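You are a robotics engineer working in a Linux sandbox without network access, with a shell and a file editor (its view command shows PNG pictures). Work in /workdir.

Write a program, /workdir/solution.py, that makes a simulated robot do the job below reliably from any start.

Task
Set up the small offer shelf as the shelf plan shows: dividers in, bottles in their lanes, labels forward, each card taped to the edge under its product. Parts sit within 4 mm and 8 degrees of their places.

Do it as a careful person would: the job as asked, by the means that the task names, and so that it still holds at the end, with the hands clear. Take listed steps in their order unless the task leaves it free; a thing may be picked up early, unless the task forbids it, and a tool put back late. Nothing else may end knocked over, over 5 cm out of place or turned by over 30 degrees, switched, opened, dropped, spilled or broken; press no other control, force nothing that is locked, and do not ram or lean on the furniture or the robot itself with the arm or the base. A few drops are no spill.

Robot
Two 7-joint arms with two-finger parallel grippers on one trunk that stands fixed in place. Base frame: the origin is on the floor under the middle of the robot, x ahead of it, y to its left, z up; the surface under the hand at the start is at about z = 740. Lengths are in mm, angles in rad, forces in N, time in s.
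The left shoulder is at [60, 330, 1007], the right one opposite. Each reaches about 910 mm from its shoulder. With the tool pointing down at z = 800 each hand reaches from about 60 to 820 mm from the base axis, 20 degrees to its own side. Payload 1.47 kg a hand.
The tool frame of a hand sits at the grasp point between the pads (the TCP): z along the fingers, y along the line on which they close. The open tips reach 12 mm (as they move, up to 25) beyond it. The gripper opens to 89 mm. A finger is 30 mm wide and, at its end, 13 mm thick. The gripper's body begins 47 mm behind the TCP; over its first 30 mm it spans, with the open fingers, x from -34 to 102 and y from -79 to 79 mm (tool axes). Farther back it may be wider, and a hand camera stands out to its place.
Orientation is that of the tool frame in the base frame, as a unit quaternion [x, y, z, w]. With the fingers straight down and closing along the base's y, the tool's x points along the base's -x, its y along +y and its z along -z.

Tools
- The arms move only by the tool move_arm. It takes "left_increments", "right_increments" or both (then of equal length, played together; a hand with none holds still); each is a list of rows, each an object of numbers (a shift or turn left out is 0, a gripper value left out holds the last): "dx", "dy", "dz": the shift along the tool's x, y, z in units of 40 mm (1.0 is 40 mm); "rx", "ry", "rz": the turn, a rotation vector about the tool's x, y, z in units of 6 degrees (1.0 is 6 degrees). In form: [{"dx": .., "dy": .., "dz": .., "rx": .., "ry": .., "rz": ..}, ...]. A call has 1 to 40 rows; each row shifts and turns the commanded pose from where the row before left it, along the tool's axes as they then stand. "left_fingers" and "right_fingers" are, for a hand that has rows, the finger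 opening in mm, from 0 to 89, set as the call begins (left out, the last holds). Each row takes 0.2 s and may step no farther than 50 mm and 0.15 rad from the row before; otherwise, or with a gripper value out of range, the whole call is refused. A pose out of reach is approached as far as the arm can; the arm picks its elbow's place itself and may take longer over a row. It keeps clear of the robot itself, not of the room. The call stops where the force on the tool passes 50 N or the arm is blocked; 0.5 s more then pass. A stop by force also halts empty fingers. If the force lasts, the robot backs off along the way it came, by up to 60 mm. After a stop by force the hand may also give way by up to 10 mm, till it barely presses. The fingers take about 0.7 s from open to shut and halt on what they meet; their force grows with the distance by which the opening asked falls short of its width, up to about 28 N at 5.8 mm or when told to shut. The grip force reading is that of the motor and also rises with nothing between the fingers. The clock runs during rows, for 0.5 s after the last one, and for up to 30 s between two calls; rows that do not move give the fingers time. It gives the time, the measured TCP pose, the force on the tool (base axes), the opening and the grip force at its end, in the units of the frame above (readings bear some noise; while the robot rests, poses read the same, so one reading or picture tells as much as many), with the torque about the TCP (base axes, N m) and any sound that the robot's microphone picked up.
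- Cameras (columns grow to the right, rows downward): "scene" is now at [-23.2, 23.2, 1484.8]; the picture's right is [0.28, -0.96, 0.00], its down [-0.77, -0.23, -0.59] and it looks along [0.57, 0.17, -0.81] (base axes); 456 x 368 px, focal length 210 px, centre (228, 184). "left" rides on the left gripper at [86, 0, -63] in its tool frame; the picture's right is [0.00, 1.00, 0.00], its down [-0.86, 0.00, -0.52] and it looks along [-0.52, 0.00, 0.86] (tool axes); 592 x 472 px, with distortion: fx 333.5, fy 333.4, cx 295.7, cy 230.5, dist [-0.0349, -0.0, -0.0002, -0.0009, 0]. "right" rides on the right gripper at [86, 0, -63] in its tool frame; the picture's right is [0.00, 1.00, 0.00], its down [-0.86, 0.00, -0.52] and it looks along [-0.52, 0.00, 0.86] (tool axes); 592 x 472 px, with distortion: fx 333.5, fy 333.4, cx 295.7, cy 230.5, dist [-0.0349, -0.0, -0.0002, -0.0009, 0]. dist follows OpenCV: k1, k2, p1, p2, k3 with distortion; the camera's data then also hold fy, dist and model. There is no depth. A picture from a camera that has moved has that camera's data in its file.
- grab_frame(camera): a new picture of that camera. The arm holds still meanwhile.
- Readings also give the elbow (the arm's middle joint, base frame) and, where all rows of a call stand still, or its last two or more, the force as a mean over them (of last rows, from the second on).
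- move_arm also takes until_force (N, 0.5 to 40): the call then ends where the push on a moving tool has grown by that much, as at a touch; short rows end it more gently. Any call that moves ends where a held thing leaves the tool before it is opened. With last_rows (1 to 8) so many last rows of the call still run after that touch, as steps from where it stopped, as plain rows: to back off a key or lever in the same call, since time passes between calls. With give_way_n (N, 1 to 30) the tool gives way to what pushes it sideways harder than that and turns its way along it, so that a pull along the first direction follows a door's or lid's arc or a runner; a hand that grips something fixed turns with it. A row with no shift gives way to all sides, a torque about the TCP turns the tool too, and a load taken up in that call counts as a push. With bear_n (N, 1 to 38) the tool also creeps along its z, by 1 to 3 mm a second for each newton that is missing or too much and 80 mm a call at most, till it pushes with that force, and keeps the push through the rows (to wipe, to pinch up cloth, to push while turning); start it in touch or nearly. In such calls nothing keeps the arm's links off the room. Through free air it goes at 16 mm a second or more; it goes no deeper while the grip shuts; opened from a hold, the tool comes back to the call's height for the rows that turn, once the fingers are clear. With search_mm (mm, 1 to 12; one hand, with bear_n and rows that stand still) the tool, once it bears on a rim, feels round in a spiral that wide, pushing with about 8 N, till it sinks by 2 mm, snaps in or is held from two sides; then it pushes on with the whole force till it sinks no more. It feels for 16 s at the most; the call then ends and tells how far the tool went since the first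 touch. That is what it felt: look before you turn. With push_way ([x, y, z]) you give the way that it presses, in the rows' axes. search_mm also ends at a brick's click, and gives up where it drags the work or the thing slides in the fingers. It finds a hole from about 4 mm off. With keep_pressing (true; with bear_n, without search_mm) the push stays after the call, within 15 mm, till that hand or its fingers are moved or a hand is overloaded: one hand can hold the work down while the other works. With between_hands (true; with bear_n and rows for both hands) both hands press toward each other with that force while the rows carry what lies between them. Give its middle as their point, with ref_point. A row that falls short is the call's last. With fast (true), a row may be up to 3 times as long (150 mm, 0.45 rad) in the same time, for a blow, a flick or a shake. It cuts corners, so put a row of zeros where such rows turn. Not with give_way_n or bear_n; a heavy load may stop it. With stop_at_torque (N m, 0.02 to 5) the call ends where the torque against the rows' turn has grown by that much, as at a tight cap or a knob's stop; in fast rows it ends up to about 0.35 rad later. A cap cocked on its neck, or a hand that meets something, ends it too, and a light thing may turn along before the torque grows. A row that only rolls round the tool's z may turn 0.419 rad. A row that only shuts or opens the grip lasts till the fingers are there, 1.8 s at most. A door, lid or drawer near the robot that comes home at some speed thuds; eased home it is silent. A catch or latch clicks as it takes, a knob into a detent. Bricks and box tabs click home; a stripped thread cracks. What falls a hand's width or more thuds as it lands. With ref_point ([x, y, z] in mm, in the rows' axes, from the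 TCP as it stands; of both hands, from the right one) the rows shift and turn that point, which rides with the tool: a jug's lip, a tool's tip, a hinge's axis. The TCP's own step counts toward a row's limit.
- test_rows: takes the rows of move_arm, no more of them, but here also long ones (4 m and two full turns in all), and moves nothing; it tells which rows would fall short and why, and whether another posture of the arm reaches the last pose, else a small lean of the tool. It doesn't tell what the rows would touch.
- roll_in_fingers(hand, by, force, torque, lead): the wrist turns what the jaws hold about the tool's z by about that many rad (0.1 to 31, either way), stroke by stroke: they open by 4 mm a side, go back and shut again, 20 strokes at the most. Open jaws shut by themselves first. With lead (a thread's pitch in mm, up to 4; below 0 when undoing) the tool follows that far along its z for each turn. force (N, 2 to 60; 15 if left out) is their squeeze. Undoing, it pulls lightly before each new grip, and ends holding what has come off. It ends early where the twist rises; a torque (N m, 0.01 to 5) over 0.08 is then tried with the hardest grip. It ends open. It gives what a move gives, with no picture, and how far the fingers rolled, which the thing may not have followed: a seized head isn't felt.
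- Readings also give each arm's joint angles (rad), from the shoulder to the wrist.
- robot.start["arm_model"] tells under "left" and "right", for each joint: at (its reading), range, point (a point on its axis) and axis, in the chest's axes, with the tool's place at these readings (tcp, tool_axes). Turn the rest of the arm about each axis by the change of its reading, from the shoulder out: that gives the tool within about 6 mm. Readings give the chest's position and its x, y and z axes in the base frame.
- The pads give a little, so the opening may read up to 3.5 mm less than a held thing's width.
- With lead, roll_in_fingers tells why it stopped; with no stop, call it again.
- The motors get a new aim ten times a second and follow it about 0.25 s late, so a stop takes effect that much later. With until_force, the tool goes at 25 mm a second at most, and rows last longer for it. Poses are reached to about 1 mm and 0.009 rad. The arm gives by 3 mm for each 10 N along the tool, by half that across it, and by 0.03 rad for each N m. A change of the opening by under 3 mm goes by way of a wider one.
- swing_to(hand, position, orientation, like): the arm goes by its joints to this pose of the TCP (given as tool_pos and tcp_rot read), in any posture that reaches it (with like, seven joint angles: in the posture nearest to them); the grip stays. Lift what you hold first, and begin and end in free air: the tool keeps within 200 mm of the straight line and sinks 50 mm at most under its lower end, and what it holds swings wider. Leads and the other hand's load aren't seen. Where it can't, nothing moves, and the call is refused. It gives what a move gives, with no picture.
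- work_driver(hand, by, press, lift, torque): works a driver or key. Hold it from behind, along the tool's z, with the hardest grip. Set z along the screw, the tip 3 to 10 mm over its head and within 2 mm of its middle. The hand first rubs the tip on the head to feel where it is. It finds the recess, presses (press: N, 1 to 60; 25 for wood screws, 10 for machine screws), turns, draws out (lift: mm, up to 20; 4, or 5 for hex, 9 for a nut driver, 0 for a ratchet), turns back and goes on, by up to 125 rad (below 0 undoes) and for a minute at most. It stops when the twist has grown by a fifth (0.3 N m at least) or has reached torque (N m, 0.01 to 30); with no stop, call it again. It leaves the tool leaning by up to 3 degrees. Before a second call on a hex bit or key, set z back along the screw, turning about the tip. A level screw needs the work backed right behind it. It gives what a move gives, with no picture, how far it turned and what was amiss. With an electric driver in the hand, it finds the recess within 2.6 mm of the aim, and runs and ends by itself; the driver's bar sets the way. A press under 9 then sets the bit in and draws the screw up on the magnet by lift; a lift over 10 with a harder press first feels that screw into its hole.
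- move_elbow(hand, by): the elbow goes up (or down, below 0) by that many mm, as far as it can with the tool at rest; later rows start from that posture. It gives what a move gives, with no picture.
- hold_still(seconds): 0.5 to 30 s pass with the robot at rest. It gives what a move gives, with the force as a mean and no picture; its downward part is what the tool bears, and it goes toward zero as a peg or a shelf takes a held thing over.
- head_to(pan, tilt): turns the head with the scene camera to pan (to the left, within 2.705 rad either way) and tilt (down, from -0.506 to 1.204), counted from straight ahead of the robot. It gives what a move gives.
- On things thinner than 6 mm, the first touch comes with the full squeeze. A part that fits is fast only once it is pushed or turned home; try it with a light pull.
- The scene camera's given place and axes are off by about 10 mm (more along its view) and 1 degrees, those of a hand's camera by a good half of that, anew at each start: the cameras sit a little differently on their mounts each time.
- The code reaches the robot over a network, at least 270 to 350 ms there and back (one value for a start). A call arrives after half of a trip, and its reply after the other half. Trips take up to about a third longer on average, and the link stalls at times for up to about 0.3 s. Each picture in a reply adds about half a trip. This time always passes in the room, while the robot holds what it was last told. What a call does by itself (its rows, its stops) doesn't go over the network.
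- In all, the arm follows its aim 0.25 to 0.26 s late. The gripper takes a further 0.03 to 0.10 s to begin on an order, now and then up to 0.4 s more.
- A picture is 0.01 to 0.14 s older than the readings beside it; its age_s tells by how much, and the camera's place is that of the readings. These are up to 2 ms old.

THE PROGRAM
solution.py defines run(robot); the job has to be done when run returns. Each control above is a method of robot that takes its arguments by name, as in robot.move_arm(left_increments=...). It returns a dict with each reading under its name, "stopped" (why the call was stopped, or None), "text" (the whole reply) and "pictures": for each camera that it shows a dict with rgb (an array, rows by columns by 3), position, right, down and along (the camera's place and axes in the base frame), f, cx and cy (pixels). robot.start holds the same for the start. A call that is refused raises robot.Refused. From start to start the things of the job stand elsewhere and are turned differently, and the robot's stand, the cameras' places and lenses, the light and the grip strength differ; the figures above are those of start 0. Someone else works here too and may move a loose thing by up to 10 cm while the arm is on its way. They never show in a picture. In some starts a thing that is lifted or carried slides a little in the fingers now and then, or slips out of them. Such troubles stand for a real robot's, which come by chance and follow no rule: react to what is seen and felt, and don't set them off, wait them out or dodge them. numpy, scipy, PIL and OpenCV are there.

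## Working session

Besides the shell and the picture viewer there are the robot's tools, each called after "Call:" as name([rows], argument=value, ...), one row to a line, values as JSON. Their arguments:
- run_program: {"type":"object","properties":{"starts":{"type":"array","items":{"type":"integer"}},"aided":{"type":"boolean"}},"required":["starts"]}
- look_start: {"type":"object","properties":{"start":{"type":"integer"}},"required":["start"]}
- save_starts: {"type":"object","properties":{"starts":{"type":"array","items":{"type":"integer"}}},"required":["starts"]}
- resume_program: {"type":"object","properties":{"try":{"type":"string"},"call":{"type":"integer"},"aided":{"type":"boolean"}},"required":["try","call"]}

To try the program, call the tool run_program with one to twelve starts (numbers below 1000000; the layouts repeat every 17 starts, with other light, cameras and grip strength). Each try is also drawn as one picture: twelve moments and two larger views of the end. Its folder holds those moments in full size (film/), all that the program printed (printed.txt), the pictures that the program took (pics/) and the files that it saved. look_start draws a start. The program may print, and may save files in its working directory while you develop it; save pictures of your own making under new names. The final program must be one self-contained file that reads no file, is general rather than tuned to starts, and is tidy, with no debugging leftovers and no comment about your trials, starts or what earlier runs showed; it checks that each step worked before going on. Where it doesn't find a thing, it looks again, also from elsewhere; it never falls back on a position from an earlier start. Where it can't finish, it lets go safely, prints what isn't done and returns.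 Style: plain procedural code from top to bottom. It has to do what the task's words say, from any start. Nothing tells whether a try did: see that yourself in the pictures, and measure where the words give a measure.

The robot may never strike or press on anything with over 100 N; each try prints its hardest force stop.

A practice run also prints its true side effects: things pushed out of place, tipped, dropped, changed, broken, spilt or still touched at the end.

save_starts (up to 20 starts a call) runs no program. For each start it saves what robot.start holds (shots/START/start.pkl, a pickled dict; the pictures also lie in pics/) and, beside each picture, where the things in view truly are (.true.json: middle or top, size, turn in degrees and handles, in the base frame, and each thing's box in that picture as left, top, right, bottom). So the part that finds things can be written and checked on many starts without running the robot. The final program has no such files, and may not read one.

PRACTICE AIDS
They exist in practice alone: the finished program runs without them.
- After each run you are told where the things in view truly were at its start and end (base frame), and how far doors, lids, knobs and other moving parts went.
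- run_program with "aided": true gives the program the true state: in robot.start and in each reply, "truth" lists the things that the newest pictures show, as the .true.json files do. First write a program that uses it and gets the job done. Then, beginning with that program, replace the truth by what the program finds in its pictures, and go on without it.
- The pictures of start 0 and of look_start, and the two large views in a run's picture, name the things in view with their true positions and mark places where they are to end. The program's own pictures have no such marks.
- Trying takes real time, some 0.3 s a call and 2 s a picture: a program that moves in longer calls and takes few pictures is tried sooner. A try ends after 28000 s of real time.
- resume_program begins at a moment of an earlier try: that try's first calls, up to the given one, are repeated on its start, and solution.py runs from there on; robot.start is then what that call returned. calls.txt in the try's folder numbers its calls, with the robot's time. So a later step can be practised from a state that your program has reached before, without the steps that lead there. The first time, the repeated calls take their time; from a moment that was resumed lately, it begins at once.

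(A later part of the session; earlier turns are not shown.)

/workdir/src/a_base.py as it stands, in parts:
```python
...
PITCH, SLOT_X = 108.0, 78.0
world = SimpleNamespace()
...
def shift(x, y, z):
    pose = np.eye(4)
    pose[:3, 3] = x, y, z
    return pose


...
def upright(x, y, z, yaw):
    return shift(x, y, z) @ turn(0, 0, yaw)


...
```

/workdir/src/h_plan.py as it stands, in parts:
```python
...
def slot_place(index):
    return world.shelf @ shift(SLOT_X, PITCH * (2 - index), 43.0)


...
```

```bash
cd /workdir && cat src/i_handle.py dev/aided_run.py dev/tail_log.py dev/lib.py build.sh
```

```text
# ---------------------------------------------------------------- taking and leaving things

def name_of(thing):
    return "divider" if thing.kind == "divider" else f"{thing.product} {thing.kind}"


def check_hold(hand):
    thing = world.load[hand]
    low, high = HELD_WIDTH[thing.kind]
    if not low <= world.reading[hand + "_width"] <= high:
        raise RuntimeError(f"the {name_of(thing)} is not between the fingers")


def backed_off(hand, pose):
    """The pose drawn back along the fingers, as far as the arm reaches."""
    poses = [pose @ shift(0, 0, -back) for back in (BACK_OFF, 45, 35)]
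    return next((each for each in poses if stretch(hand, each) < 642), poses[-1])


def take(hand, thing, grasp):
    """Grips the thing and lifts it clear of what it stands on or in."""
    opening = OPEN_TO_TAKE[thing.kind]
    travel(hand, backed_off(hand, reach_for(hand, thing, thing.pose, grasp)), opening)
    confirm(thing, photograph(hand))
    goal = reach_for(hand, thing, thing.pose, grasp)
    near = goal @ shift(0, 0, -12 if thing.kind == "card" else -32)
    must(glide(hand, near))
    settle(hand, near, 1.5)
    must(nudge(hand, goal[:3, 3] - near[:3, 3], 5.0, until_force=5))
    settle(hand, goal, 0.7 if thing.kind == "card" else 1.0)
    held = inverse(pose_of(hand)) @ thing.pose
    set_fingers(hand, 0)
    centred = inverse(grasp)
    centred[[0, 2], 3] = held[[0, 2], 3] if thing.kind != "bottle" else centred[[0, 2], 3] + (inverse(pose_of(hand)) @ goal)[[0, 2], 3]
    world.load[hand], world.grasp[hand] = thing, inverse(centred)
    check_hold(hand)
    if thing.kind == "bottle" and thing.pose[2, 3] < TABLE_Z + 10:
        world.vacated.append(thing.pose)
    must(nudge(hand, (0, 0, 25), 8.0))
    check_hold(hand)


def let_go(hand):
    thing = world.load[hand]
    thing.pose = pose_of(hand) @ inverse(world.grasp[hand])
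    set_fingers(hand, OPEN_TO_LEAVE[thing.kind])
    world.load[hand] = None
    must(glide(hand, backed_off(hand, world.aim[hand]), 12.0))


def bring(hand, place):
    """Carries the held thing to its place's entry and finds how it sits in the fingers now."""
    thing = world.load[hand]
    travel(hand, entry(thing.kind, place) @ world.grasp[hand])
    check_hold(hand)
    inspect_load(hand)


def stand_bottle(hand, place):
    above = shift(0, 0, 6) @ place @ world.grasp[hand]
    must(glide(hand, shift(0, 0, 10) @ above, rest=0))
    must(glide(hand, above))
    settle(hand, above, 0.9)
    if not nudge(hand, (0, 0, -13), 1.0, until_force=2.5):
        raise RuntimeError("the bottle finds nothing to stand on")
    check_hold(hand)


def insert_divider(hand, place):
    seated = place @ world.grasp[hand]
    for across, along in ((0, 0), (0, 1.5), (0, -1.5), (1.2, 0), (-1.2, 0), (0, 3), (0, -3)):
        above = shift(*place[:3, :3] @ (across, along, 15)) @ seated
        must(glide(hand, above, 8.0))
        settle(hand, above, 0.6)
        nudge(hand, (0, 0, -19), 1.5, until_force=5)
        check_hold(hand)
        if pose_of(hand)[2, 3] - seated[2, 3] < 4:
            return
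    raise RuntimeError("the divider does not go into its slot")


def stick_card(hand, place):
    before = place @ shift(-5, 0, 0) @ world.grasp[hand]
    must(glide(hand, before, 8.0))
    settle(hand, before, 0.6)
    if not nudge(hand, 11 * place[:3, 0], 1.0, until_force=5):
        raise RuntimeError("the card does not meet the shelf's edge")
    if (pose_of(hand)[:3, 3] - before[:3, 3]) @ place[:3, 0] < 2:
        nudge(hand, (0, 0, 3))
        raise RuntimeError("the card is held off the shelf's edge")


def press_card(hand, lane):
    """Presses the tape home with the fingertips, in the middle and toward both ends."""
    tip = card_place(lane) @ shift(0, 0, -24) @ turn(0, -0.6, 0) @ DOWN @ shift(-15, 0, -24.5)
    ready = shift(*-12 * world.shelf[:3, 0]) @ tip
    travel(hand, shift(*-20 * world.shelf[:3, 0]) @ shift(0, 0, 30) @ ready, 0)
    for opening in (0, 46):
        must(glide(hand, ready, fingers=opening, rest=4))
        if not nudge(hand, 22 * world.shelf[:3, 0], 1.5, until_force=12):
            raise RuntimeError("the fingertips do not meet the card")
        must(glide(hand, ready, 6.0, rest=0))
    must(glide(hand, ready @ shift(0, 0, -70)))


def move_thing(thing, goal):
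    """Brings the thing to the goal, by way of a stopover where one grasp cannot do it."""
    for _ in range(4):
        legs = plan_move(thing, goal)
        for _, hand, grasp, place in legs[:8]:
            park(OTHER[hand])
            if can_carry(hand, thing, grasp, place):
                break
        else:
            raise RuntimeError(f"no way is found to move the {name_of(thing)}")
        take(hand, thing, grasp)
        bring(hand, place)
        {"bottle": stand_bottle, "divider": insert_divider, "card": stick_card}[thing.kind](hand, place)
        let_go(hand)
        confirm(thing, photograph(hand))
        if place is goal:
            return hand
    raise RuntimeError(f"the {name_of(thing)} does not get to its place")


def true_pose(t):
    yaw = np.radians(t["yaw"]); c = t["centre"]
    if "bottle" in t["name"]: return upright(c[0], c[1], (TABLE_Z if c[2] < 860 else world.shelf[2, 3]), yaw + np.pi / 2)
    if "divider" in t["name"]: return upright(c[0], c[1], c[2] + 27.7, yaw)
    return upright(c[0], c[1], c[2] + 32, yaw + np.pi / 2)

def true_things():
    out = []
    t = LOG["truth"]
    for t in (t["things"] if isinstance(t, dict) else t) or []:
        kind = t["name"].split()[-1]
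        if kind in ("bottle", "divider", "card"):
            out.append((kind, next((p for p in PRODUCTS if p in t["name"]), None), true_pose(t), t))
    return out

def note_all():
    for kind, product, pose, t in true_things():
        if not any(k.kind == kind and k.product == product and distance(k.pose, pose) < 20 for k in world.things):
            world.things.append(SimpleNamespace(kind=kind, product=product, pose=pose, done=False))

def match(thing, near):
    c = [(distance(near, p), p, t) for k, pr, p, t in true_things() if k == thing.kind and pr == thing.product
         and not any(o is not thing and o.kind == k and distance(o.pose, p) < 8 for o in world.things)]
    return min(c, key=lambda x: x[0]) if c else (None, None, None)

def say(*a):
    print("t=%.0f c%d v%d" % (world.reading["clock"], LOG["calls"], LOG["n"]), *a)

def confirm(thing, view):
    d, p, t = match(thing, thing.pose)
    if p is None:
        say("NOT SEEN", name_of(thing)); return
    e = inverse(thing.pose) @ p
    if d > 1.8 or abs(np.sin(yaw_of(e))) > 0.04 or t["tilt"] % 90 > 2: say("DIFF", name_of(thing), e[:3, 3], "%.0f" % np.degrees(yaw_of(e)), t["tilt"], t["centre"])
    if thing.kind == "divider" and np.cos(yaw_of(e)) < 0: p = p @ turn(0, 0, np.pi)
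    thing.pose = p
    if d > 8: raise RuntimeError("moved")

def inspect_load(hand):
    thing = world.load[hand]; near = pose_of(hand) @ inverse(world.grasp[hand])
    photograph(hand)
    if thing.kind == "card":
        if look_at_face(OTHER[hand], thing, near, grid((0,), (-40, 40), (-10, -55)), (-1,), 300.0) is None: say("TROUBLE", "", "no observer")
    d, p, t = match(thing, near)
    if p is None: say("LOAD NOT SEEN", name_of(thing)); return
    mid = {"bottle": 76.5, "divider": -27.5, "card": -32}[thing.kind]
    e = apply(inverse(near @ shift(0, 0, mid)), t["centre"])
    dy = wrap(2 * (yaw_of(p) - yaw_of(near))) / 2
    if np.linalg.norm(e) > 1.8 or abs(dy) > 0.04 or t["tilt"] % 90 > 1 and t["tilt"] % 90 < 89:
        say("SLID", name_of(thing), e, "%.0f" % np.degrees(dy), t["tilt"])
        world.grasp[hand] = inverse(near @ shift(*e)) @ pose_of(hand)

def begin(robot):
    world.robot, world.reading = robot, robot.start
    load_arms(robot.start)
    world.aim = {hand: pose_of(hand) for hand in HANDS}
    world.opening = {hand: world.reading[hand + "_width"] for hand in HANDS}
    world.load, world.grasp = dict.fromkeys(HANDS), dict.fromkeys(HANDS)
    world.mount = {camera: np.zeros(6) for camera in HANDS + ("scene",)}
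    world.shelf, world.things, world.vacated, world.cast = None, [], [], {}
    world.unseen = [box(np.eye(4), (180, -900, 0), (1200, 900, 910)), box(np.eye(4), (630, -500, 0), (1200, 500, 1100))]

def survey(robot):
    for hand in HANDS:
        park(hand)
    world.reading = robot.head_to(pan=0.0, tilt=0.92)
    world.shelf = spot_shelf(photograph("scene"), shift(520, 0, TABLE_Z + DECK_HEIGHT), (270, 24))
    world.plan = world.shelf @ shift(230, 0, 0) @ turn(0, PLAN_LEAN, 0)
    world.unseen = [box(np.eye(4), (180, -900, 0), (1200, 900, 900))]
    views = []
    for hand in HANDS:
        s = SIDE[hand]
        def see(*a):
            v = look(hand, *a); note_all(); return v
        views.append(see(on_shelf(50, s * 80, 340), on_shelf(70, s * 60, 0), 0))
        if hand == "left":
            world.shelf = spot_shelf(views[0], world.shelf, (75, 4))
        views.append(see(on_shelf(50, s * 130, 230), on_shelf(75, s * 110, 0), -s * 1.7))
        views.append(see(on_shelf(50, s * 130, 230), on_shelf(75, s * 110, 0), s * 1.7))
        views.append(see(on_shelf(-70, s * 90, 300), on_shelf(210, s * 20, 30)))
        if hand == "left":
            see(on_shelf(-120, 330, 330), on_shelf(-40, 330, -40))
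            see(on_shelf(170, 330, 340), on_shelf(220, 330, -40))
        else:
            see(on_shelf(-290, -20, 260), on_shelf(-150, 0, -60))
            see(on_shelf(20, -350, 280), on_shelf(40, -350, -60))
        park(hand)
    say("cal %.2f" % calibrate(views), world.shelf[:3, 3], len(world.things))
    say(read_plan([mounted(v, world.mount[v.camera]) for v in views]), apply(inverse(world.shelf), world.plan[:3, 3]), np.degrees(yaw_of(world.plan)), getattr(world, "lanes", None) == list(PRODUCTS))
    world.unseen = []

def nearest_hand(point):
    return min(HANDS, key=lambda h: np.linalg.norm(world.arm[h].shoulder - point) - 80 * (distance(world.aim[h], park_pose(h)) > 10))

def attempt(thing, goal, lane=None):
    for _ in range(3):
        try:
            world.focus = thing
            if thing.kind != "divider":
                first = nearest_hand(thing.pose[:3, 3])
                for hand in (first, OTHER[first]):
                    park(OTHER[hand])
                    if thing.kind == "bottle":
                        v = look_at_face(hand, thing, thing.pose, grid((0,), (-15, 15), (25, 50, 75)), (-1, 1))
                    else:
                        v = look_at_face(hand, thing, thing.pose, grid((0,), (-40, 0, 40), (-5, -25)), (-1,), 220.0)
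                    if v is not None: break
                else: raise RuntimeError("no view")
                confirm(thing, v)
            hand = move_thing(thing, goal)
            if lane is not None:
                park(OTHER[hand]); press_card(hand, lane); confirm(thing, photograph(hand))
            thing.done = True
            e = inverse(goal) @ thing.pose
            if distance(goal, thing.pose) > 2.2 or abs(np.sin(yaw_of(e))) > 0.05: say("placed", name_of(thing), e[:3, 3], "%.0f" % np.degrees(yaw_of(e)))
            return
        except RuntimeError as e:
            say("TROUBLE", name_of(thing), str(e)[:200])
            for hand in HANDS:
                if world.load[hand] is not None:
                    photograph(hand); say(match(thing, pose_of(hand))[2], pose_of(hand)[:3, 3], world.reading[hand + "_width"])
                    low, high = HELD_WIDTH[thing.kind]
                    if low <= world.reading[hand + "_width"] <= high: raise
                    world.load[hand] = None; nudge(hand, (0, 0, 40)); photograph(hand); photograph("scene")
                    say(match(thing, pose_of(hand))[2])
                    thing.done = True; return

def run(robot):
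    begin(robot); survey(robot)
    of = lambda kind, product=None: [t for t in world.things if t.kind == kind and t.product == product and not t.done]
    for index in range(5):
        goal = slot_place(index)
        attempt(min(of("divider"), key=lambda t: min([l[0] for l in plan_move(t, goal)], default=99)), goal)
    count = [0] * 4
    def priority(t):
        x, y, _ = apply(inverse(world.shelf), t.pose[:3, 3])
        return (not (x > 150 and y < 260), -PRODUCTS.index(t.product), x)
    for thing in sorted([t for t in world.things if t.kind == "bottle"], key=priority):
        lane = PRODUCTS.index(thing.product)
        attempt(thing, bottle_place(lane, (121, 77)[count[lane]])); count[lane] += 1
    for lane, product in enumerate(PRODUCTS):
        for thing in of("card", product):
            attempt(thing, card_place(lane), lane)
    for hand in HANDS:
        park(OTHER[hand])
        look(hand, on_shelf(-220, SIDE[hand] * 100, 170), on_shelf(30, SIDE[hand] * 100, 30))
        look(hand, on_shelf(40, SIDE[hand] * 108, 380), on_shelf(78, SIDE[hand] * 108, 30))
    park("right")


# ---- development only
import pickle, time
np.set_printoptions(precision=2, suppress=True, linewidth=170)
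LOG = dict(n=0, truth=None, calls=0)
class Spy:
    def __init__(self, robot):
        self._r = robot; self.start = robot.start; self.Refused = robot.Refused
    def __getattr__(self, name):
        f = getattr(self._r, name)
        def call(**a):
            r = f(**a); LOG['calls'] += 1
            if name == 'grab_frame':
                LOG['n'] += 1; LOG['truth'] = r.get('truth')
                cam = a['camera']
                pic = dict(r['pictures'][cam]); pic['rgb'] = cv2.imencode('.png', pic['rgb'], [cv2.IMWRITE_PNG_COMPRESSION, 1])[1]
                import inspect
                tag = [s.function for s in inspect.stack()[1:8]]
                pickle.dump(dict(camera=cam, picture=pic, truth=r.get('truth'), call=LOG['calls'], tag=tag,
                                 reading={k: v for k, v in world.reading.items() if k not in ('pictures', 'truth', 'arm_model')},
                                 shelf=world.shelf, mount=dict(world.mount), things=world.things, load=world.load, grasp=world.grasp,
                                 balance=getattr(world, 'balance', None), focus=getattr(world, 'focus', None)), open('v%03d.pkl' % LOG['n'], 'wb'))
            else:
                extra = [l for l in r['text'].split('\n') if not l.startswith(('left_', 'right_', 'clock', 'chest', 'head pan', 'left joints', 'right joints'))]
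                hands = [h for h in HANDS if h + '_increments' in a or a.get('hand') == h]
                with open('moves.txt', 'a') as o:
                    for h in hands:
                        print(LOG['calls'], name, 't=%.1f' % r['clock'], h[0], len(a.get(h + '_increments', [])), np.array(r[h + '_tool_pos']), 'w', r[h + '_width'], 'F', r[h + '_contact_force'],
                              'q', np.array(r[h + '_joint angles']).round(1).tolist(), r['stopped'] or '', extra or '', file=o)
            return r
        return call
_run = run
def run(robot):
    t = time.time(); c = time.process_time()
    try:
        _run(Spy(robot))
    finally:
        print('[dev] real %.0f s, cpu %.0f s, calls %d, pictures %d, clock %.0f' % (time.time() - t, time.process_time() - c, LOG['calls'], LOG['n'], world.reading['clock']))
import pickle,glob,sys,time,os
os.chdir('/workdir')
exec(''.join(open(f).read() for f in sorted(glob.glob('src/[a-z]_*.py'))))
np.set_printoptions(precision=1,suppress=True,linewidth=170)
world.mount={k:np.zeros(6) for k in ('left','right','scene')}; world.unseen=[]; world.cast={}; world.things=[]; world.load=dict.fromkeys(HANDS); world.grasp=dict.fromkeys(HANDS)
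load_arms(pickle.load(open('shots/0/start.pkl','rb')))
def rec(f):
    r=pickle.load(open(f,'rb')); r['picture']['rgb']=cv2.imdecode(r['picture']['rgb'],1); r['file']=f; return r
def view_of(r):
    c=r['camera']; world.reading=r['reading']
    v=make_view(c,r['picture']) if c=='scene' else make_view(c,r['picture'],pose_of(c),r['reading'][c+'_width'])
    v.rec=r; return v
def load_run(d,n=None):
    fs=sorted(glob.glob(d+'/v*.pkl')); last=pickle.load(open(fs[-1],'rb'))
    world.mount=last['mount']; world.shelf=last['shelf']
    if not np.any(world.mount['left']):
        vs=[view_of(rec(f)) for f in fs]; calibrate([vs[i] for i in (1,2,3,4,7,8,9,10)])
    world.cast={}; world.things=[]; world.plan=world.shelf@shift(255,0,0)@turn(0,PLAN_LEAN,0)
    return [balance(view_of(rec(f))) for f in fs[:n]]
def show(ims,cols,name='a',gamma=.75):
    h=max(i.shape[0] for i in ims); w=max(i.shape[1] for i in ims)
    ims=[np.repeat(i[...,None],3,2) if i.ndim==2 else i for i in ims]
    ims=[np.pad(255*(np.clip(i,0,255)/255.)**gamma,((0,h-i.shape[0]),(0,w-i.shape[1]),(0,0))).astype(np.uint8) for i in ims]
    while len(ims)%cols: ims.append(ims[0]*0)
    cv2.imwrite('pics/%s.png'%name,np.vstack([np.hstack(ims[i:i+cols]) for i in range(0,len(ims),cols)])[:,:,::-1])
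def face(v,T,ys,zs,img=None):
    Z,Y=np.meshgrid(zs,ys,indexing='ij'); P=np.stack([0*Y,Y,Z],-1)
    return sample(v.rgb if img is None else img,project(v,apply(T,P)))
#!/bin/bash
# build.sh extra-files... : joins src/*.py and the given files into solution.py
cd /workdir && cat src/[a-z]_*.py "$@" > solution.py && python3 -m py_compile solution.py && wc -l solution.py
```

```bash
cd /workdir && ./build.sh dev/aided_run.py dev/tail_log.py && df -h . | tail -1
```

```text
1219 solution.py
/dev/vda        252G  1.7G   80G   3% /
```

Call:
run_program(starts=[0,1,4], aided=true)

```text
start 0: the program crashed; ended at 196 s after 87 calls; force stops 0; side effects: offer fin2 is still touched; picture: runs/014_start0/film.png
truly, at the start (base frame, mm): shelf divider middle [344.0, -190.0, 775.0], turned -5.0 degrees; shelf divider middle [393.0, -194.0, 775.0], turned -5.0 degrees; shelf divider middle [443.0, -199.0, 775.0], turned -5.0 degrees; shelf divider middle [493.0, -203.0, 775.0], turned -5.0 degrees; shelf divider middle [543.0, -207.0, 775.0], turned -5.0 degrees; small floor wash bottle middle [776.0, 468.0, 816.0], turned -133.0 degrees; small floor wash bottle middle [654.0, 454.0, 816.0], turned 163.0 degrees; small surface cleaner bottle middle [698.0, 539.0, 816.0], turned -15.0 degrees; small surface cleaner bottle middle [431.0, 301.0, 816.0], turned -151.0 degrees; small bath cleaner bottle middle [664.0, 173.0, 816.0], turned 113.0 degrees; small bath cleaner bottle middle [501.0, 426.0, 816.0], turned 168.0 degrees; small toilet gel bottle middle [419.0, 544.0, 816.0], turned 44.0 degrees; small toilet gel bottle middle [530.0, 536.0, 816.0], turned -27.0 degrees; floor wash card middle [321.0, 88.0, 778.0], turned -92.0 degrees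; surface cleaner card middle [328.0, 311.0, 778.0], turned -92.0 degrees; bath cleaner card middle [317.0, -24.0, 778.0], turned -92.0 degrees
truly, at the end (base frame, mm): shelf divider middle [344.0, -190.0, 775.0], turned -5.0 degrees; shelf divider middle [393.0, -194.0, 775.0], turned -5.0 degrees; shelf divider middle [549.0, 354.0, 873.0], turned 0.0 degrees; shelf divider middle [493.0, -203.0, 775.0], turned -5.0 degrees; shelf divider middle [543.0, -207.0, 775.0], turned -5.0 degrees; small floor wash bottle middle [776.0, 468.0, 816.0], turned -133.0 degrees; small floor wash bottle middle [654.0, 454.0, 816.0], turned 163.0 degrees; small surface cleaner bottle middle [698.0, 539.0, 816.0], turned -15.0 degrees; small surface cleaner bottle middle [431.0, 301.0, 816.0], turned -151.0 degrees; small bath cleaner bottle middle [664.0, 173.0, 816.0], turned 113.0 degrees; small bath cleaner bottle middle [501.0, 426.0, 816.0], turned 168.0 degrees; small toilet gel bottle middle [419.0, 544.0, 816.0], turned 44.0 degrees; small toilet gel bottle middle [530.0, 536.0, 816.0], turned -27.0 degrees; floor wash card middle [321.0, 88.0, 778.0], turned -92.0 degrees; surface cleaner card middle [328.0, 311.0, 778.0], turned -92.0 degrees; bath cleaner card middle [317.0, -24.0, 778.0], turned -92.0 degrees
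t=96 c32 v13 cal 0.93 [471.11 140.83 844.42] 16
t=96 c32 v13 True [278.  24.   0.] 6.069887200156949 True
t=195 c86 v15 TROUBLE divider the divider does not go into its slot
t=195 c87 v16 {'name': 'shelf divider', 'centre': [549.0, 354.0, 873.0], 'size': [5.0, 111.0, 55.0], 'yaw': 0.0, 'tilt': 0, 'foot_top_z': [845.0, 900.0]} [549.  354.1 900.3] 4.4
[dev] real 239 s, cpu 9 s, calls 87, pictures 16, clock 195
Traceback (most recent call last):
  File "solution.py", line 1217, in run
    _run(Spy(robot))
    ~~~~^^^^^^^^^^^^
  File "solution.py", line 1165, in run
    attempt(min(of("divider"), key=lambda t: min([l[0] for l in plan_move(t, goal)], default=99)), goal)
    ~~~~~~~^^^^^^^^^^^^^^^^^^^^^^^^^^^^^^^^^^^^^^^^^^^^^^^^^^^^^^^^^^^^^^^^^^^^^^^^^^^^^^^^^^^^^^^^^^^^^
  File "solution.py", line 1142, in attempt
    hand = move_thing(thing, goal)
  File "solution.py", line 1025, in move_thing
    {"bottle": stand_bottle, "divider": insert_divider, "card": stick_card}[thing.kind](hand, place)
    ~~~~~~~~~~~~~~~~~~~~~~~~~~~~~~~~~~~~~~~~~~~~~~~~~~~~~~~~~~~~~~~~~~~~~~~~~~~~~~~~~~~^^^^^^^^^^^^^
  File "solution.py", line 986, in insert_divider
    raise RuntimeError("the divider does not go into its slot")
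RuntimeError: the divider does not go into its slot

start 1: the program crashed; ended at 171 s after 72 calls; force stops 0; side effects: offer fin4 is still touched; picture: runs/014_start1/film.png
truly, at the start (base frame, mm): shelf divider middle [445.0, -400.0, 775.0], turned 4.0 degrees; shelf divider middle [495.0, -397.0, 775.0], turned 4.0 degrees; shelf divider middle [545.0, -394.0, 775.0], turned 4.0 degrees; shelf divider middle [595.0, -391.0, 775.0], turned 4.0 degrees; shelf divider middle [645.0, -388.0, 775.0], turned 4.0 degrees; small floor wash bottle middle [364.0, 212.0, 816.0], turned -143.0 degrees; small floor wash bottle middle [736.0, 375.0, 816.0], turned -62.0 degrees; small surface cleaner bottle middle [438.0, 293.0, 816.0], turned 36.0 degrees; small surface cleaner bottle middle [392.0, -19.0, 816.0], turned 139.0 degrees; small bath cleaner bottle middle [651.0, 268.0, 816.0], turned -141.0 degrees; small bath cleaner bottle middle [314.0, 299.0, 816.0], turned -54.0 degrees; small toilet gel bottle middle [554.0, 333.0, 816.0], turned 147.0 degrees; small toilet gel bottle middle [625.0, 170.0, 816.0], turned 23.0 degrees; floor wash card middle [279.0, -187.0, 778.0], turned -95.0 degrees; surface cleaner card middle [300.0, 36.0, 778.0], turned -95.0 degrees; bath cleaner card middle [268.0, -299.0, 778.0], turned -95.0 degrees
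truly, at the end (base frame, mm): shelf divider middle [498.0, 205.0, 873.0], turned 0.0 degrees; small floor wash bottle middle [364.0, 212.0, 816.0], turned -143.0 degrees; small floor wash bottle middle [736.0, 375.0, 816.0], turned -62.0 degrees; small surface cleaner bottle middle [438.0, 293.0, 816.0], turned 36.0 degrees; small surface cleaner bottle middle [392.0, -19.0, 816.0], turned 139.0 degrees; small bath cleaner bottle middle [651.0, 268.0, 816.0], turned -141.0 degrees; small bath cleaner bottle middle [314.0, 299.0, 816.0], turned -54.0 degrees; small toilet gel bottle middle [554.0, 333.0, 816.0], turned 147.0 degrees; small toilet gel bottle middle [625.0, 170.0, 816.0], turned 23.0 degrees; floor wash card middle [279.0, -187.0, 778.0], turned -95.0 degrees; surface cleaner card middle [300.0, 36.0, 778.0], turned -95.0 degrees; bath cleaner card middle [268.0, -299.0, 778.0], turned -95.0 degrees; toilet gel card middle [289.0, -76.0, 778.0], turned -95.0 degrees; shelf plan middle [758.0, -97.0, 914.0], turned -87.0 degrees; card holder middle [285.0, -132.0, 750.0], turned -95.0 degrees
t=101 c35 v13 cal 0.79 [419.81  -8.34 844.74] 16
t=101 c35 v13 True [260. -90.   0.] 2.960386217631249 True
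t=170 c71 v15 TROUBLE divider the divider does not go into its slot
t=170 c72 v16 {'name': 'shelf divider', 'centre': [498.0, 205.0, 873.0], 'size': [5.0, 111.0, 55.0], 'yaw': 0.0, 'tilt': 0, 'foot_top_z': [845.0, 900.0]} [497.9 203.7 899.3] 4.7
[dev] real 208 s, cpu 9 s, calls 72, pictures 16, clock 170
Traceback (most recent call last):
  File "solution.py", line 1217, in run
    _run(Spy(robot))
    ~~~~^^^^^^^^^^^^
  File "solution.py", line 1165, in run
    attempt(min(of("divider"), key=lambda t: min([l[0] for l in plan_move(t, goal)], default=99)), goal)
    ~~~~~~~^^^^^^^^^^^^^^^^^^^^^^^^^^^^^^^^^^^^^^^^^^^^^^^^^^^^^^^^^^^^^^^^^^^^^^^^^^^^^^^^^^^^^^^^^^^^^
  File "solution.py", line 1142, in attempt
    hand = move_thing(thing, goal)
  File "solution.py", line 1025, in move_thing
    {"bottle": stand_bottle, "divider": insert_divider, "card": stick_card}[thing.kind](hand, place)
    ~~~~~~~~~~~~~~~~~~~~~~~~~~~~~~~~~~~~~~~~~~~~~~~~~~~~~~~~~~~~~~~~~~~~~~~~~~~~~~~~~~~^^^^^^^^^^^^^
  File "solution.py", line 986, in insert_divider
    raise RuntimeError("the divider does not go into its slot")
RuntimeError: the divider does not go into its slot

start 4: the program crashed; ended at 171 s after 72 calls; force stops 0; side effects: offer fin3 is still touched; picture: runs/014_start4/film.png
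truly, at the start (base frame, mm): shelf divider middle [508.0, -390.0, 775.0], turned 5.0 degrees; shelf divider middle [558.0, -385.0, 775.0], turned 5.0 degrees; shelf divider middle [607.0, -380.0, 775.0], turned 5.0 degrees; shelf divider middle [657.0, -376.0, 775.0], turned 5.0 degrees; shelf divider middle [707.0, -371.0, 775.0], turned 5.0 degrees; small floor wash bottle middle [584.0, 305.0, 816.0], turned -96.0 degrees; small floor wash bottle middle [547.0, 408.0, 816.0], turned 169.0 degrees; small surface cleaner bottle middle [798.0, 199.0, 816.0], turned 13.0 degrees; small surface cleaner bottle middle [881.0, 236.0, 816.0], turned -125.0 degrees; small bath cleaner bottle middle [539.0, 104.0, 816.0], turned -28.0 degrees; small bath cleaner bottle middle [511.0, 330.0, 816.0], turned 108.0 degrees; small toilet gel bottle middle [427.0, 313.0, 816.0], turned 35.0 degrees; small toilet gel bottle middle [870.0, 351.0, 816.0], turned -64.0 degrees; floor wash card middle [454.0, -61.0, 778.0], turned -91.0 degrees; surface cleaner card middle [460.0, 163.0, 778.0], turned -91.0 degrees; bath cleaner card middle [451.0, -173.0, 778.0], turned -91.0 degrees
truly, at the end (base frame, mm): shelf divider middle [650.0, 203.0, 873.0], turned 0.0 degrees; shelf divider middle [707.0, -371.0, 775.0], turned 5.0 degrees; small floor wash bottle middle [584.0, 305.0, 816.0], turned -96.0 degrees; small floor wash bottle middle [547.0, 408.0, 816.0], turned 169.0 degrees; small surface cleaner bottle middle [798.0, 199.0, 816.0], turned 13.0 degrees; small surface cleaner bottle middle [881.0, 236.0, 816.0], turned -125.0 degrees; small bath cleaner bottle middle [539.0, 104.0, 816.0], turned -28.0 degrees; small bath cleaner bottle middle [511.0, 330.0, 816.0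], turned 108.0 degrees; small toilet gel bottle middle [427.0, 313.0, 816.0], turned 35.0 degrees; small toilet gel bottle middle [870.0, 351.0, 816.0], turned -64.0 degrees; floor wash card middle [454.0, -61.0, 778.0], turned -91.0 degrees; surface cleaner card middle [460.0, 163.0, 778.0], turned -91.0 degrees; bath cleaner card middle [451.0, -173.0, 778.0], turned -91.0 degrees; toilet gel card middle [457.0, 51.0, 778.0], turned -91.0 degrees; card holder middle [456.0, -5.0, 750.0], turned -91.0 degrees; shelf plan middle [901.0, -119.0, 914.0], turned -74.0 degrees
t=99 c34 v13 cal 0.82 [570.75  -9.24 844.38] 16
t=99 c34 v13 True [ 254. -129.    0.] 16.442877217017884 True
t=170 c71 v15 TROUBLE divider the divider does not go into its slot
t=170 c72 v16 {'name': 'shelf divider', 'centre': [650.0, 203.0, 873.0], 'size': [5.0, 111.0, 55.0], 'yaw': 0.0, 'tilt': 0, 'foot_top_z': [845.0, 900.0]} [649.6 195.2 896.9] 5.0
[dev] real 214 s, cpu 10 s, calls 72, pictures 16, clock 170
Traceback (most recent call last):
  File "solution.py", line 1217, in run
    _run(Spy(robot))
    ~~~~^^^^^^^^^^^^
  File "solution.py", line 1165, in run
    attempt(min(of("divider"), key=lambda t: min([l[0] for l in plan_move(t, goal)], default=99)), goal)
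    ~~~~~~~^^^^^^^^^^^^^^^^^^^^^^^^^^^^^^^^^^^^^^^^^^^^^^^^^^^^^^^^^^^^^^^^^^^^^^^^^^^^^^^^^^^^^^^^^^^^^
  File "solution.py", line 1142, in attempt
    hand = move_thing(thing, goal)
  File "solution.py", line 1025, in move_thing
    {"bottle": stand_bottle, "divider": insert_divider, "card": stick_card}[thing.kind](hand, place)
    ~~~~~~~~~~~~~~~~~~~~~~~~~~~~~~~~~~~~~~~~~~~~~~~~~~~~~~~~~~~~~~~~~~~~~~~~~~~~~~~~~~~^^^^^^^^^^^^^
  File "solution.py", line 986, in insert_divider
    raise RuntimeError("the divider does not go into its slot")
RuntimeError: the divider does not go into its slot
```

```bash
cd /workdir && python3 - <<'E'
import re
s=open('src/h_plan.py').read()
s=s.replace("return world.shelf @ shift(SLOT_X, PITCH * (2 - index), 43.0)","return world.shelf @ upright(SLOT_X, PITCH * (2 - index), 43.0, np.pi / 2)")
open('src/h_plan.py','w').write(s)
E
sed -n 20,60p runs/014_start1/moves.txt | cut -c1-190; cat dev/fake.py dev/t_plan.py dev/plan_all.sh
```

```text
33 move_arm t=96.3 r 23 [ 405.3 -374.2 1024.3] w 88.9 F [0.2, -0.1, 1.0] q [0.0, -0.9, -0.3, 2.8, 0.0, 0.7, -0.5]  
35 move_arm t=100.8 r 15 [ 376.7 -560.5 1130.4] w 88.9 F [0.2, 0.2, -0.5] q [-0.3, -0.3, -0.3, 1.9, -0.1, 1.6, 0.1]  
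36 move_arm t=109.5 r 22 [ 644.7 -402.5  857. ] w 29.6 F [-0.1, 0.3, -0.5] q [-0.1, 0.5, -0.1, 1.6, 0.2, 1.0, -2.0]  
38 move_arm t=111.6 r 4 [ 644.  -399.3  834.3] w 29.6 F [0.0, -0.2, 0.0] q [-0.1, 0.6, -0.1, 1.7, 0.2, 1.0, -2.0]  
39 move_arm t=113.0 r 3 [ 645.7 -394.3  834.5] w 29.6 F [-0.6, 0.3, 0.4] q [-0.1, 0.6, -0.1, 1.6, 0.2, 1.0, -1.9]  
40 move_arm t=115.6 r 9 [ 645.2 -388.9  801.8] w 29.6 F [0.3, 0.2, -0.6] q [-0.1, 0.6, -0.0, 1.7, 0.2, 0.9, -1.9]  
41 move_arm t=117.0 r 3 [ 645.1 -390.4  803.5] w 29.6 F [0.2, -0.1, -0.2] q [-0.1, 0.6, -0.0, 1.7, 0.2, 0.9, -2.0]  
42 move_arm t=118.5 r 3 [ 645.3 -389.3  802.4] w 29.6 F [-0.6, 0.1, -0.8] q [-0.1, 0.6, -0.0, 1.7, 0.2, 0.9, -2.0]  
43 move_arm t=120.3 r 3 [ 645.2 -389.4  802.5] w 4.7 F [-0.1, 0.3, -0.1] q [-0.1, 0.6, -0.0, 1.7, 0.2, 0.9, -2.0]  
44 move_arm t=122.4 r 6 [ 645.5 -389.   827.1] w 4.7 F [0.1, 0.4, 0.0] q [-0.1, 0.6, -0.0, 1.7, 0.2, 1.0, -1.9]  
45 move_arm t=128.9 r 28 [498.1 204.2 915.4] w 4.7 F [-0.5, -0.3, -1.2] q [0.7, 0.7, 0.2, 1.2, -0.0, 1.1, -0.7]  
47 move_arm t=131.0 r 4 [498.1 203.8 902.4] w 4.7 F [-0.3, 0.5, -0.2] q [0.7, 0.7, 0.2, 1.2, -0.0, 1.1, -0.7]  
48 move_arm t=132.4 r 3 [499.1 206.2 902. ] w 4.7 F [0.2, -0.2, -0.2] q [0.7, 0.8, 0.2, 1.2, -0.0, 1.1, -0.7]  
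49 move_arm t=133.8 r 3 [498.8 206.  902.4] w 4.7 F [-0.4, -0.5, -0.3] q [0.7, 0.8, 0.2, 1.2, -0.0, 1.1, -0.7]  
50 move_arm t=135.2 r 3 [497.8 207.3 902.6] w 4.7 F [-0.8, -0.9, -0.9] q [0.7, 0.8, 0.2, 1.2, -0.0, 1.1, -0.7]  
51 move_arm t=136.7 r 3 [498.9 206.9 902.4] w 4.7 F [1.2, 1.2, -0.5] q [0.7, 0.8, 0.2, 1.2, -0.0, 1.1, -0.7]  
52 move_arm t=138.1 r 3 [498.1 206.3 901.9] w 4.7 F [0.1, -0.4, 0.2] q [0.7, 0.8, 0.2, 1.2, -0.0, 1.1, -0.7]  
53 move_arm t=140.2 r 15 [498.4 206.6 899.5] w 4.7 F [0.3, 0.7, 1.1] q [0.7, 0.8, 0.2, 1.2, -0.0, 1.1, -0.7] stopped in row 6 (right hand): the force on the tool changed by as much as was as
54 move_arm t=141.7 r 3 [497.7 208.1 902. ] w 4.7 F [0.1, -0.2, -0.6] q [0.7, 0.8, 0.2, 1.2, -0.0, 1.1, -0.7]  
55 move_arm t=143.8 r 15 [497.3 207.6 899.3] w 4.7 F [0.5, -0.7, 1.1] q [0.7, 0.8, 0.2, 1.2, -0.0, 1.1, -0.7] stopped in row 7 (right hand): the force on the tool changed by as much as was a
56 move_arm t=145.2 r 3 [498.  205.  902.9] w 4.7 F [-1.0, -0.3, -0.8] q [0.7, 0.7, 0.2, 1.2, -0.0, 1.1, -0.7]  
57 move_arm t=147.5 r 15 [498.1 204.9 899.6] w 4.7 F [-0.2, -0.4, -0.2] q [0.7, 0.7, 0.2, 1.2, -0.0, 1.1, -0.7] stopped in row 7 (right hand): the force on the tool changed by as much as was
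58 move_arm t=148.9 r 3 [499.1 206.5 902.8] w 4.7 F [0.1, 0.6, -0.2] q [0.7, 0.8, 0.2, 1.2, -0.0, 1.1, -0.7]  
59 move_arm t=151.0 r 15 [499.4 206.7 899.4] w 4.7 F [-0.5, -0.5, 0.5] q [0.7, 0.8, 0.2, 1.2, -0.0, 1.1, -0.7] stopped in row 6 (right hand): the force on the tool changed by as much as was 
60 move_arm t=152.4 r 3 [496.5 205.5 902.1] w 4.7 F [0.1, 0.0, -0.2] q [0.7, 0.7, 0.2, 1.2, -0.0, 1.1, -0.7]  
61 move_arm t=153.8 r 3 [496.3 206.7 902. ] w 4.7 F [0.5, 0.5, 0.0] q [0.7, 0.7, 0.2, 1.2, -0.0, 1.1, -0.7]  
62 move_arm t=155.2 r 3 [497.1 206.7 902.7] w 4.7 F [0.4, -0.2, -0.5] q [0.7, 0.8, 0.2, 1.2, -0.0, 1.1, -0.7]  
63 move_arm t=157.5 r 15 [497.6 206.  899.6] w 4.7 F [0.1, -0.4, 0.1] q [0.7, 0.8, 0.2, 1.2, -0.0, 1.1, -0.7] stopped in row 7 (right hand): the force on the tool changed by as much as was a
64 move_arm t=158.9 r 3 [497.6 208.8 902.1] w 4.7 F [-0.1, 0.0, 0.1] q [0.7, 0.8, 0.2, 1.2, -0.0, 1.1, -0.7]  
65 move_arm t=160.3 r 3 [497.6 209.8 902.3] w 4.7 F [-1.4, 0.7, -0.8] q [0.7, 0.8, 0.2, 1.2, -0.0, 1.1, -0.7]  
66 move_arm t=161.8 r 3 [497.8 209.4 901.9] w 4.7 F [-0.8, 0.0, 0.1] q [0.7, 0.8, 0.2, 1.2, -0.0, 1.1, -0.7]  
67 move_arm t=163.8 r 15 [498.  209.4 899.5] w 4.7 F [-0.6, 0.2, 0.7] q [0.7, 0.8, 0.2, 1.2, -0.0, 1.1, -0.7] stopped in row 6 (right hand): the force on the tool changed by as much as was a
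68 move_arm t=165.2 r 3 [497.9 203.9 901.3] w 4.7 F [-0.9, -0.1, -0.5] q [0.7, 0.7, 0.2, 1.2, -0.0, 1.1, -0.7]  
69 move_arm t=166.7 r 3 [498.6 202.2 903.7] w 4.7 F [0.2, 0.1, -0.8] q [0.7, 0.7, 0.2, 1.2, -0.0, 1.1, -0.7]  
70 move_arm t=168.1 r 3 [497.7 203.5 902.3] w 4.7 F [0.4, -0.6, 0.0] q [0.7, 0.7, 0.2, 1.2, -0.0, 1.1, -0.7]  
71 move_arm t=170.3 r 15 [497.9 203.7 899.3] w 4.7 F [0.9, 0.3, -0.5] q [0.7, 0.7, 0.2, 1.2, -0.0, 1.1, -0.7] stopped in row 7 (right hand): the force on the tool changed by as much as was a
# kinematic stand-in for the robot, to try the planning offline
import pickle, json
class Fake:
    class Refused(Exception): pass
    def __init__(s, n, env):
        s.e = env; s.start = pickle.load(open('/workdir/shots/%d/start.pkl' % n, 'rb')); s.r = dict(s.start); s.n = n
        env['load_arms'](s.start); s.q = {h: env['np'].array(s.r[h + '_joint angles']) for h in ('left', 'right')}
        env['world'].reading = s.r
        s.T = {h: env['pose_of'](h) for h in s.q}; s.rows = 0; s.calls = 0; s.swings = 0; s.pics = 0
    def out(s):
        np = s.e['np']; r = dict(s.r); r['text'] = ''; r['stopped'] = None; s.calls += 1
        for h in s.q:
            r[h + '_tool_pos'] = s.T[h][:3, 3].tolist(); r[h + '_tcp_rot'] = s.e['Rotation'].from_matrix(s.T[h][:3, :3]).as_quat().tolist(); r[h + '_joint angles'] = s.q[h].tolist()
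        s.r = r; return dict(r)
    def move_arm(s, **a):
        e = s.e; np = e['np']
        for h in s.q:
            if h + '_fingers' in a: s.r[h + '_width'] = a[h + '_fingers']
            rows = a.get(h + '_increments', []); assert len(rows) <= 40
            for row in rows:
                d = np.array([row.get(k, 0) for k in ('dx', 'dy', 'dz')]) * 40; w = np.array([row.get(k, 0) for k in ('rx', 'ry', 'rz')]) * np.radians(6)
                assert np.linalg.norm(d) <= 50 and np.linalg.norm(w) <= .15, (d, w)
                s.T[h] = s.T[h] @ e['shift'](*d) @ e['turn'](*w); q = e['solve_joints'](h, s.T[h], s.q[h], 0.0); s.rows += 1
                if q is None:
                    r = s.out(); r['text'] = 'out of reach'; print('FAKE out of reach', h, s.T[h][:3, 3], e['stretch'](h, s.T[h]), s.q[h]); return r
                s.q[h] = q
        return s.out()
    def swing_to(s, hand, position, orientation, like):
        s.q[hand] = s.e['np'].array(like); s.swings += 1; return s.out()
    def head_to(s, **a): return s.out()
    def hold_still(s, **a): return s.out()
    def grab_frame(s, camera):
        s.pics += 1; return dict(pictures=s.start['pictures'], text='', stopped=None)
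import time,sys,json
exec(open('solution.py').read()); exec(open('dev/fake.py').read())
np.set_printoptions(precision=1,suppress=True,linewidth=150)
LOG=dict(calls=0,n=0,truth=None)
_s=spot_shelf
spot_shelf=lambda v,n,s: _s(v,n,s) if v.camera=='scene' else n
calibrate=lambda v:0
_b=balance; balance=lambda v:v
_r=read_plan
exec(__import__('re').search(r'def read_plan.*?return True',open('solution.py').read(),16).group(0).replace('score < 0.3 or shown[range(4), order].min() < 0.3','0').replace('def read_plan','def _r').replace('(90, 180)','(30, 120)'))
read_plan=lambda v:_r([_b(make_view('scene',f.start['pictures']['scene']))])
confirm=lambda *a:None
check_hold=lambda h:None
match=lambda *a:(None,None,None)
_n=nudge
def nudge(hand,way,step=20.,**o):
    if o.get('until_force') and step<2:
        _n(hand,np.array(way)*(.8 if step==1.5 and way[2] else .46),step); return 'touch'
    return _n(hand,way,step,**o)
Fake.move_elbow=lambda s,hand,by:(s.q.__setitem__(hand,easy_joints(hand,s.T[hand])),s.out())[1]
_say=say
def say(*a):
    if a[0]=='TROUBLE':
        pickle.dump({k:v for k,v in vars(world).items() if k!='robot'},open('/tmp/fail%d.pkl'%n,'wb'))
        raise KeyError(a[2]+str(apply(inverse(world.shelf),world.focus.pose[:3,3])))
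_t=take
def take(h,t,g):
    N.append(h[0].upper()+t.kind[0]+'%d'%np.degrees(np.pi-tilt_of(g))); _t(h,t,g)
for n in map(int,sys.argv[1:]):
    f=Fake(n,globals()); t=time.time(); N=[]
    T={(x['name'],tuple(x['centre'])):x for c in ('scene','left','right') for x in json.load(open(f'shots/{n}/pics/000_{c}.true.json'))['things']}
    T=list(T.values()); c=[x for x in T if x['name'] in('surface cleaner card','floor wash card')]
    T.append(dict(c[0],name='toilet gel card',centre=np.mean([x['centre'] for x in c],0)))
    LOG['truth']=T
    try: run(f); e=''
    except (RuntimeError,KeyError) as x: e=x
    print(n,'rows',f.rows,'calls',f.calls,'sw',f.swings,'pics',f.pics,round(time.time()-t,1),apply(inverse(world.shelf),world.plan[:3,3])[:2],e,' '.join(N),flush=True)
cd /workdir; export OMP_NUM_THREADS=1 OPENBLAS_NUM_THREADS=1
(python3 dev/t_plan.py 0 1 2 3 4 5 6 7 8 > /tmp/o1 2>&1 &  python3 dev/t_plan.py 9 10 11 12 13 14 15 16 > /tmp/o2 2>&1; wait); cat /tmp/o1 /tmp/o2
```

```bash
cd /workdir && python3 - <<'E'
s=open('dev/t_plan.py').read()
s=s.replace("exec(open('solution.py').read());","import glob; SRC=''.join(open(f).read() for f in sorted(glob.glob('src/[a-z]_*.py'))+['dev/aided_run.py']); exec(SRC);").replace("open('solution.py').read()","SRC")
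open('dev/t_plan.py','w').write(s)
E
./build.sh dev/aided_run.py dev/tail_log.py; (bash dev/plan_all.sh > /tmp/plan_all.txt 2>&1 &)
```

```text
1219 solution.py
```

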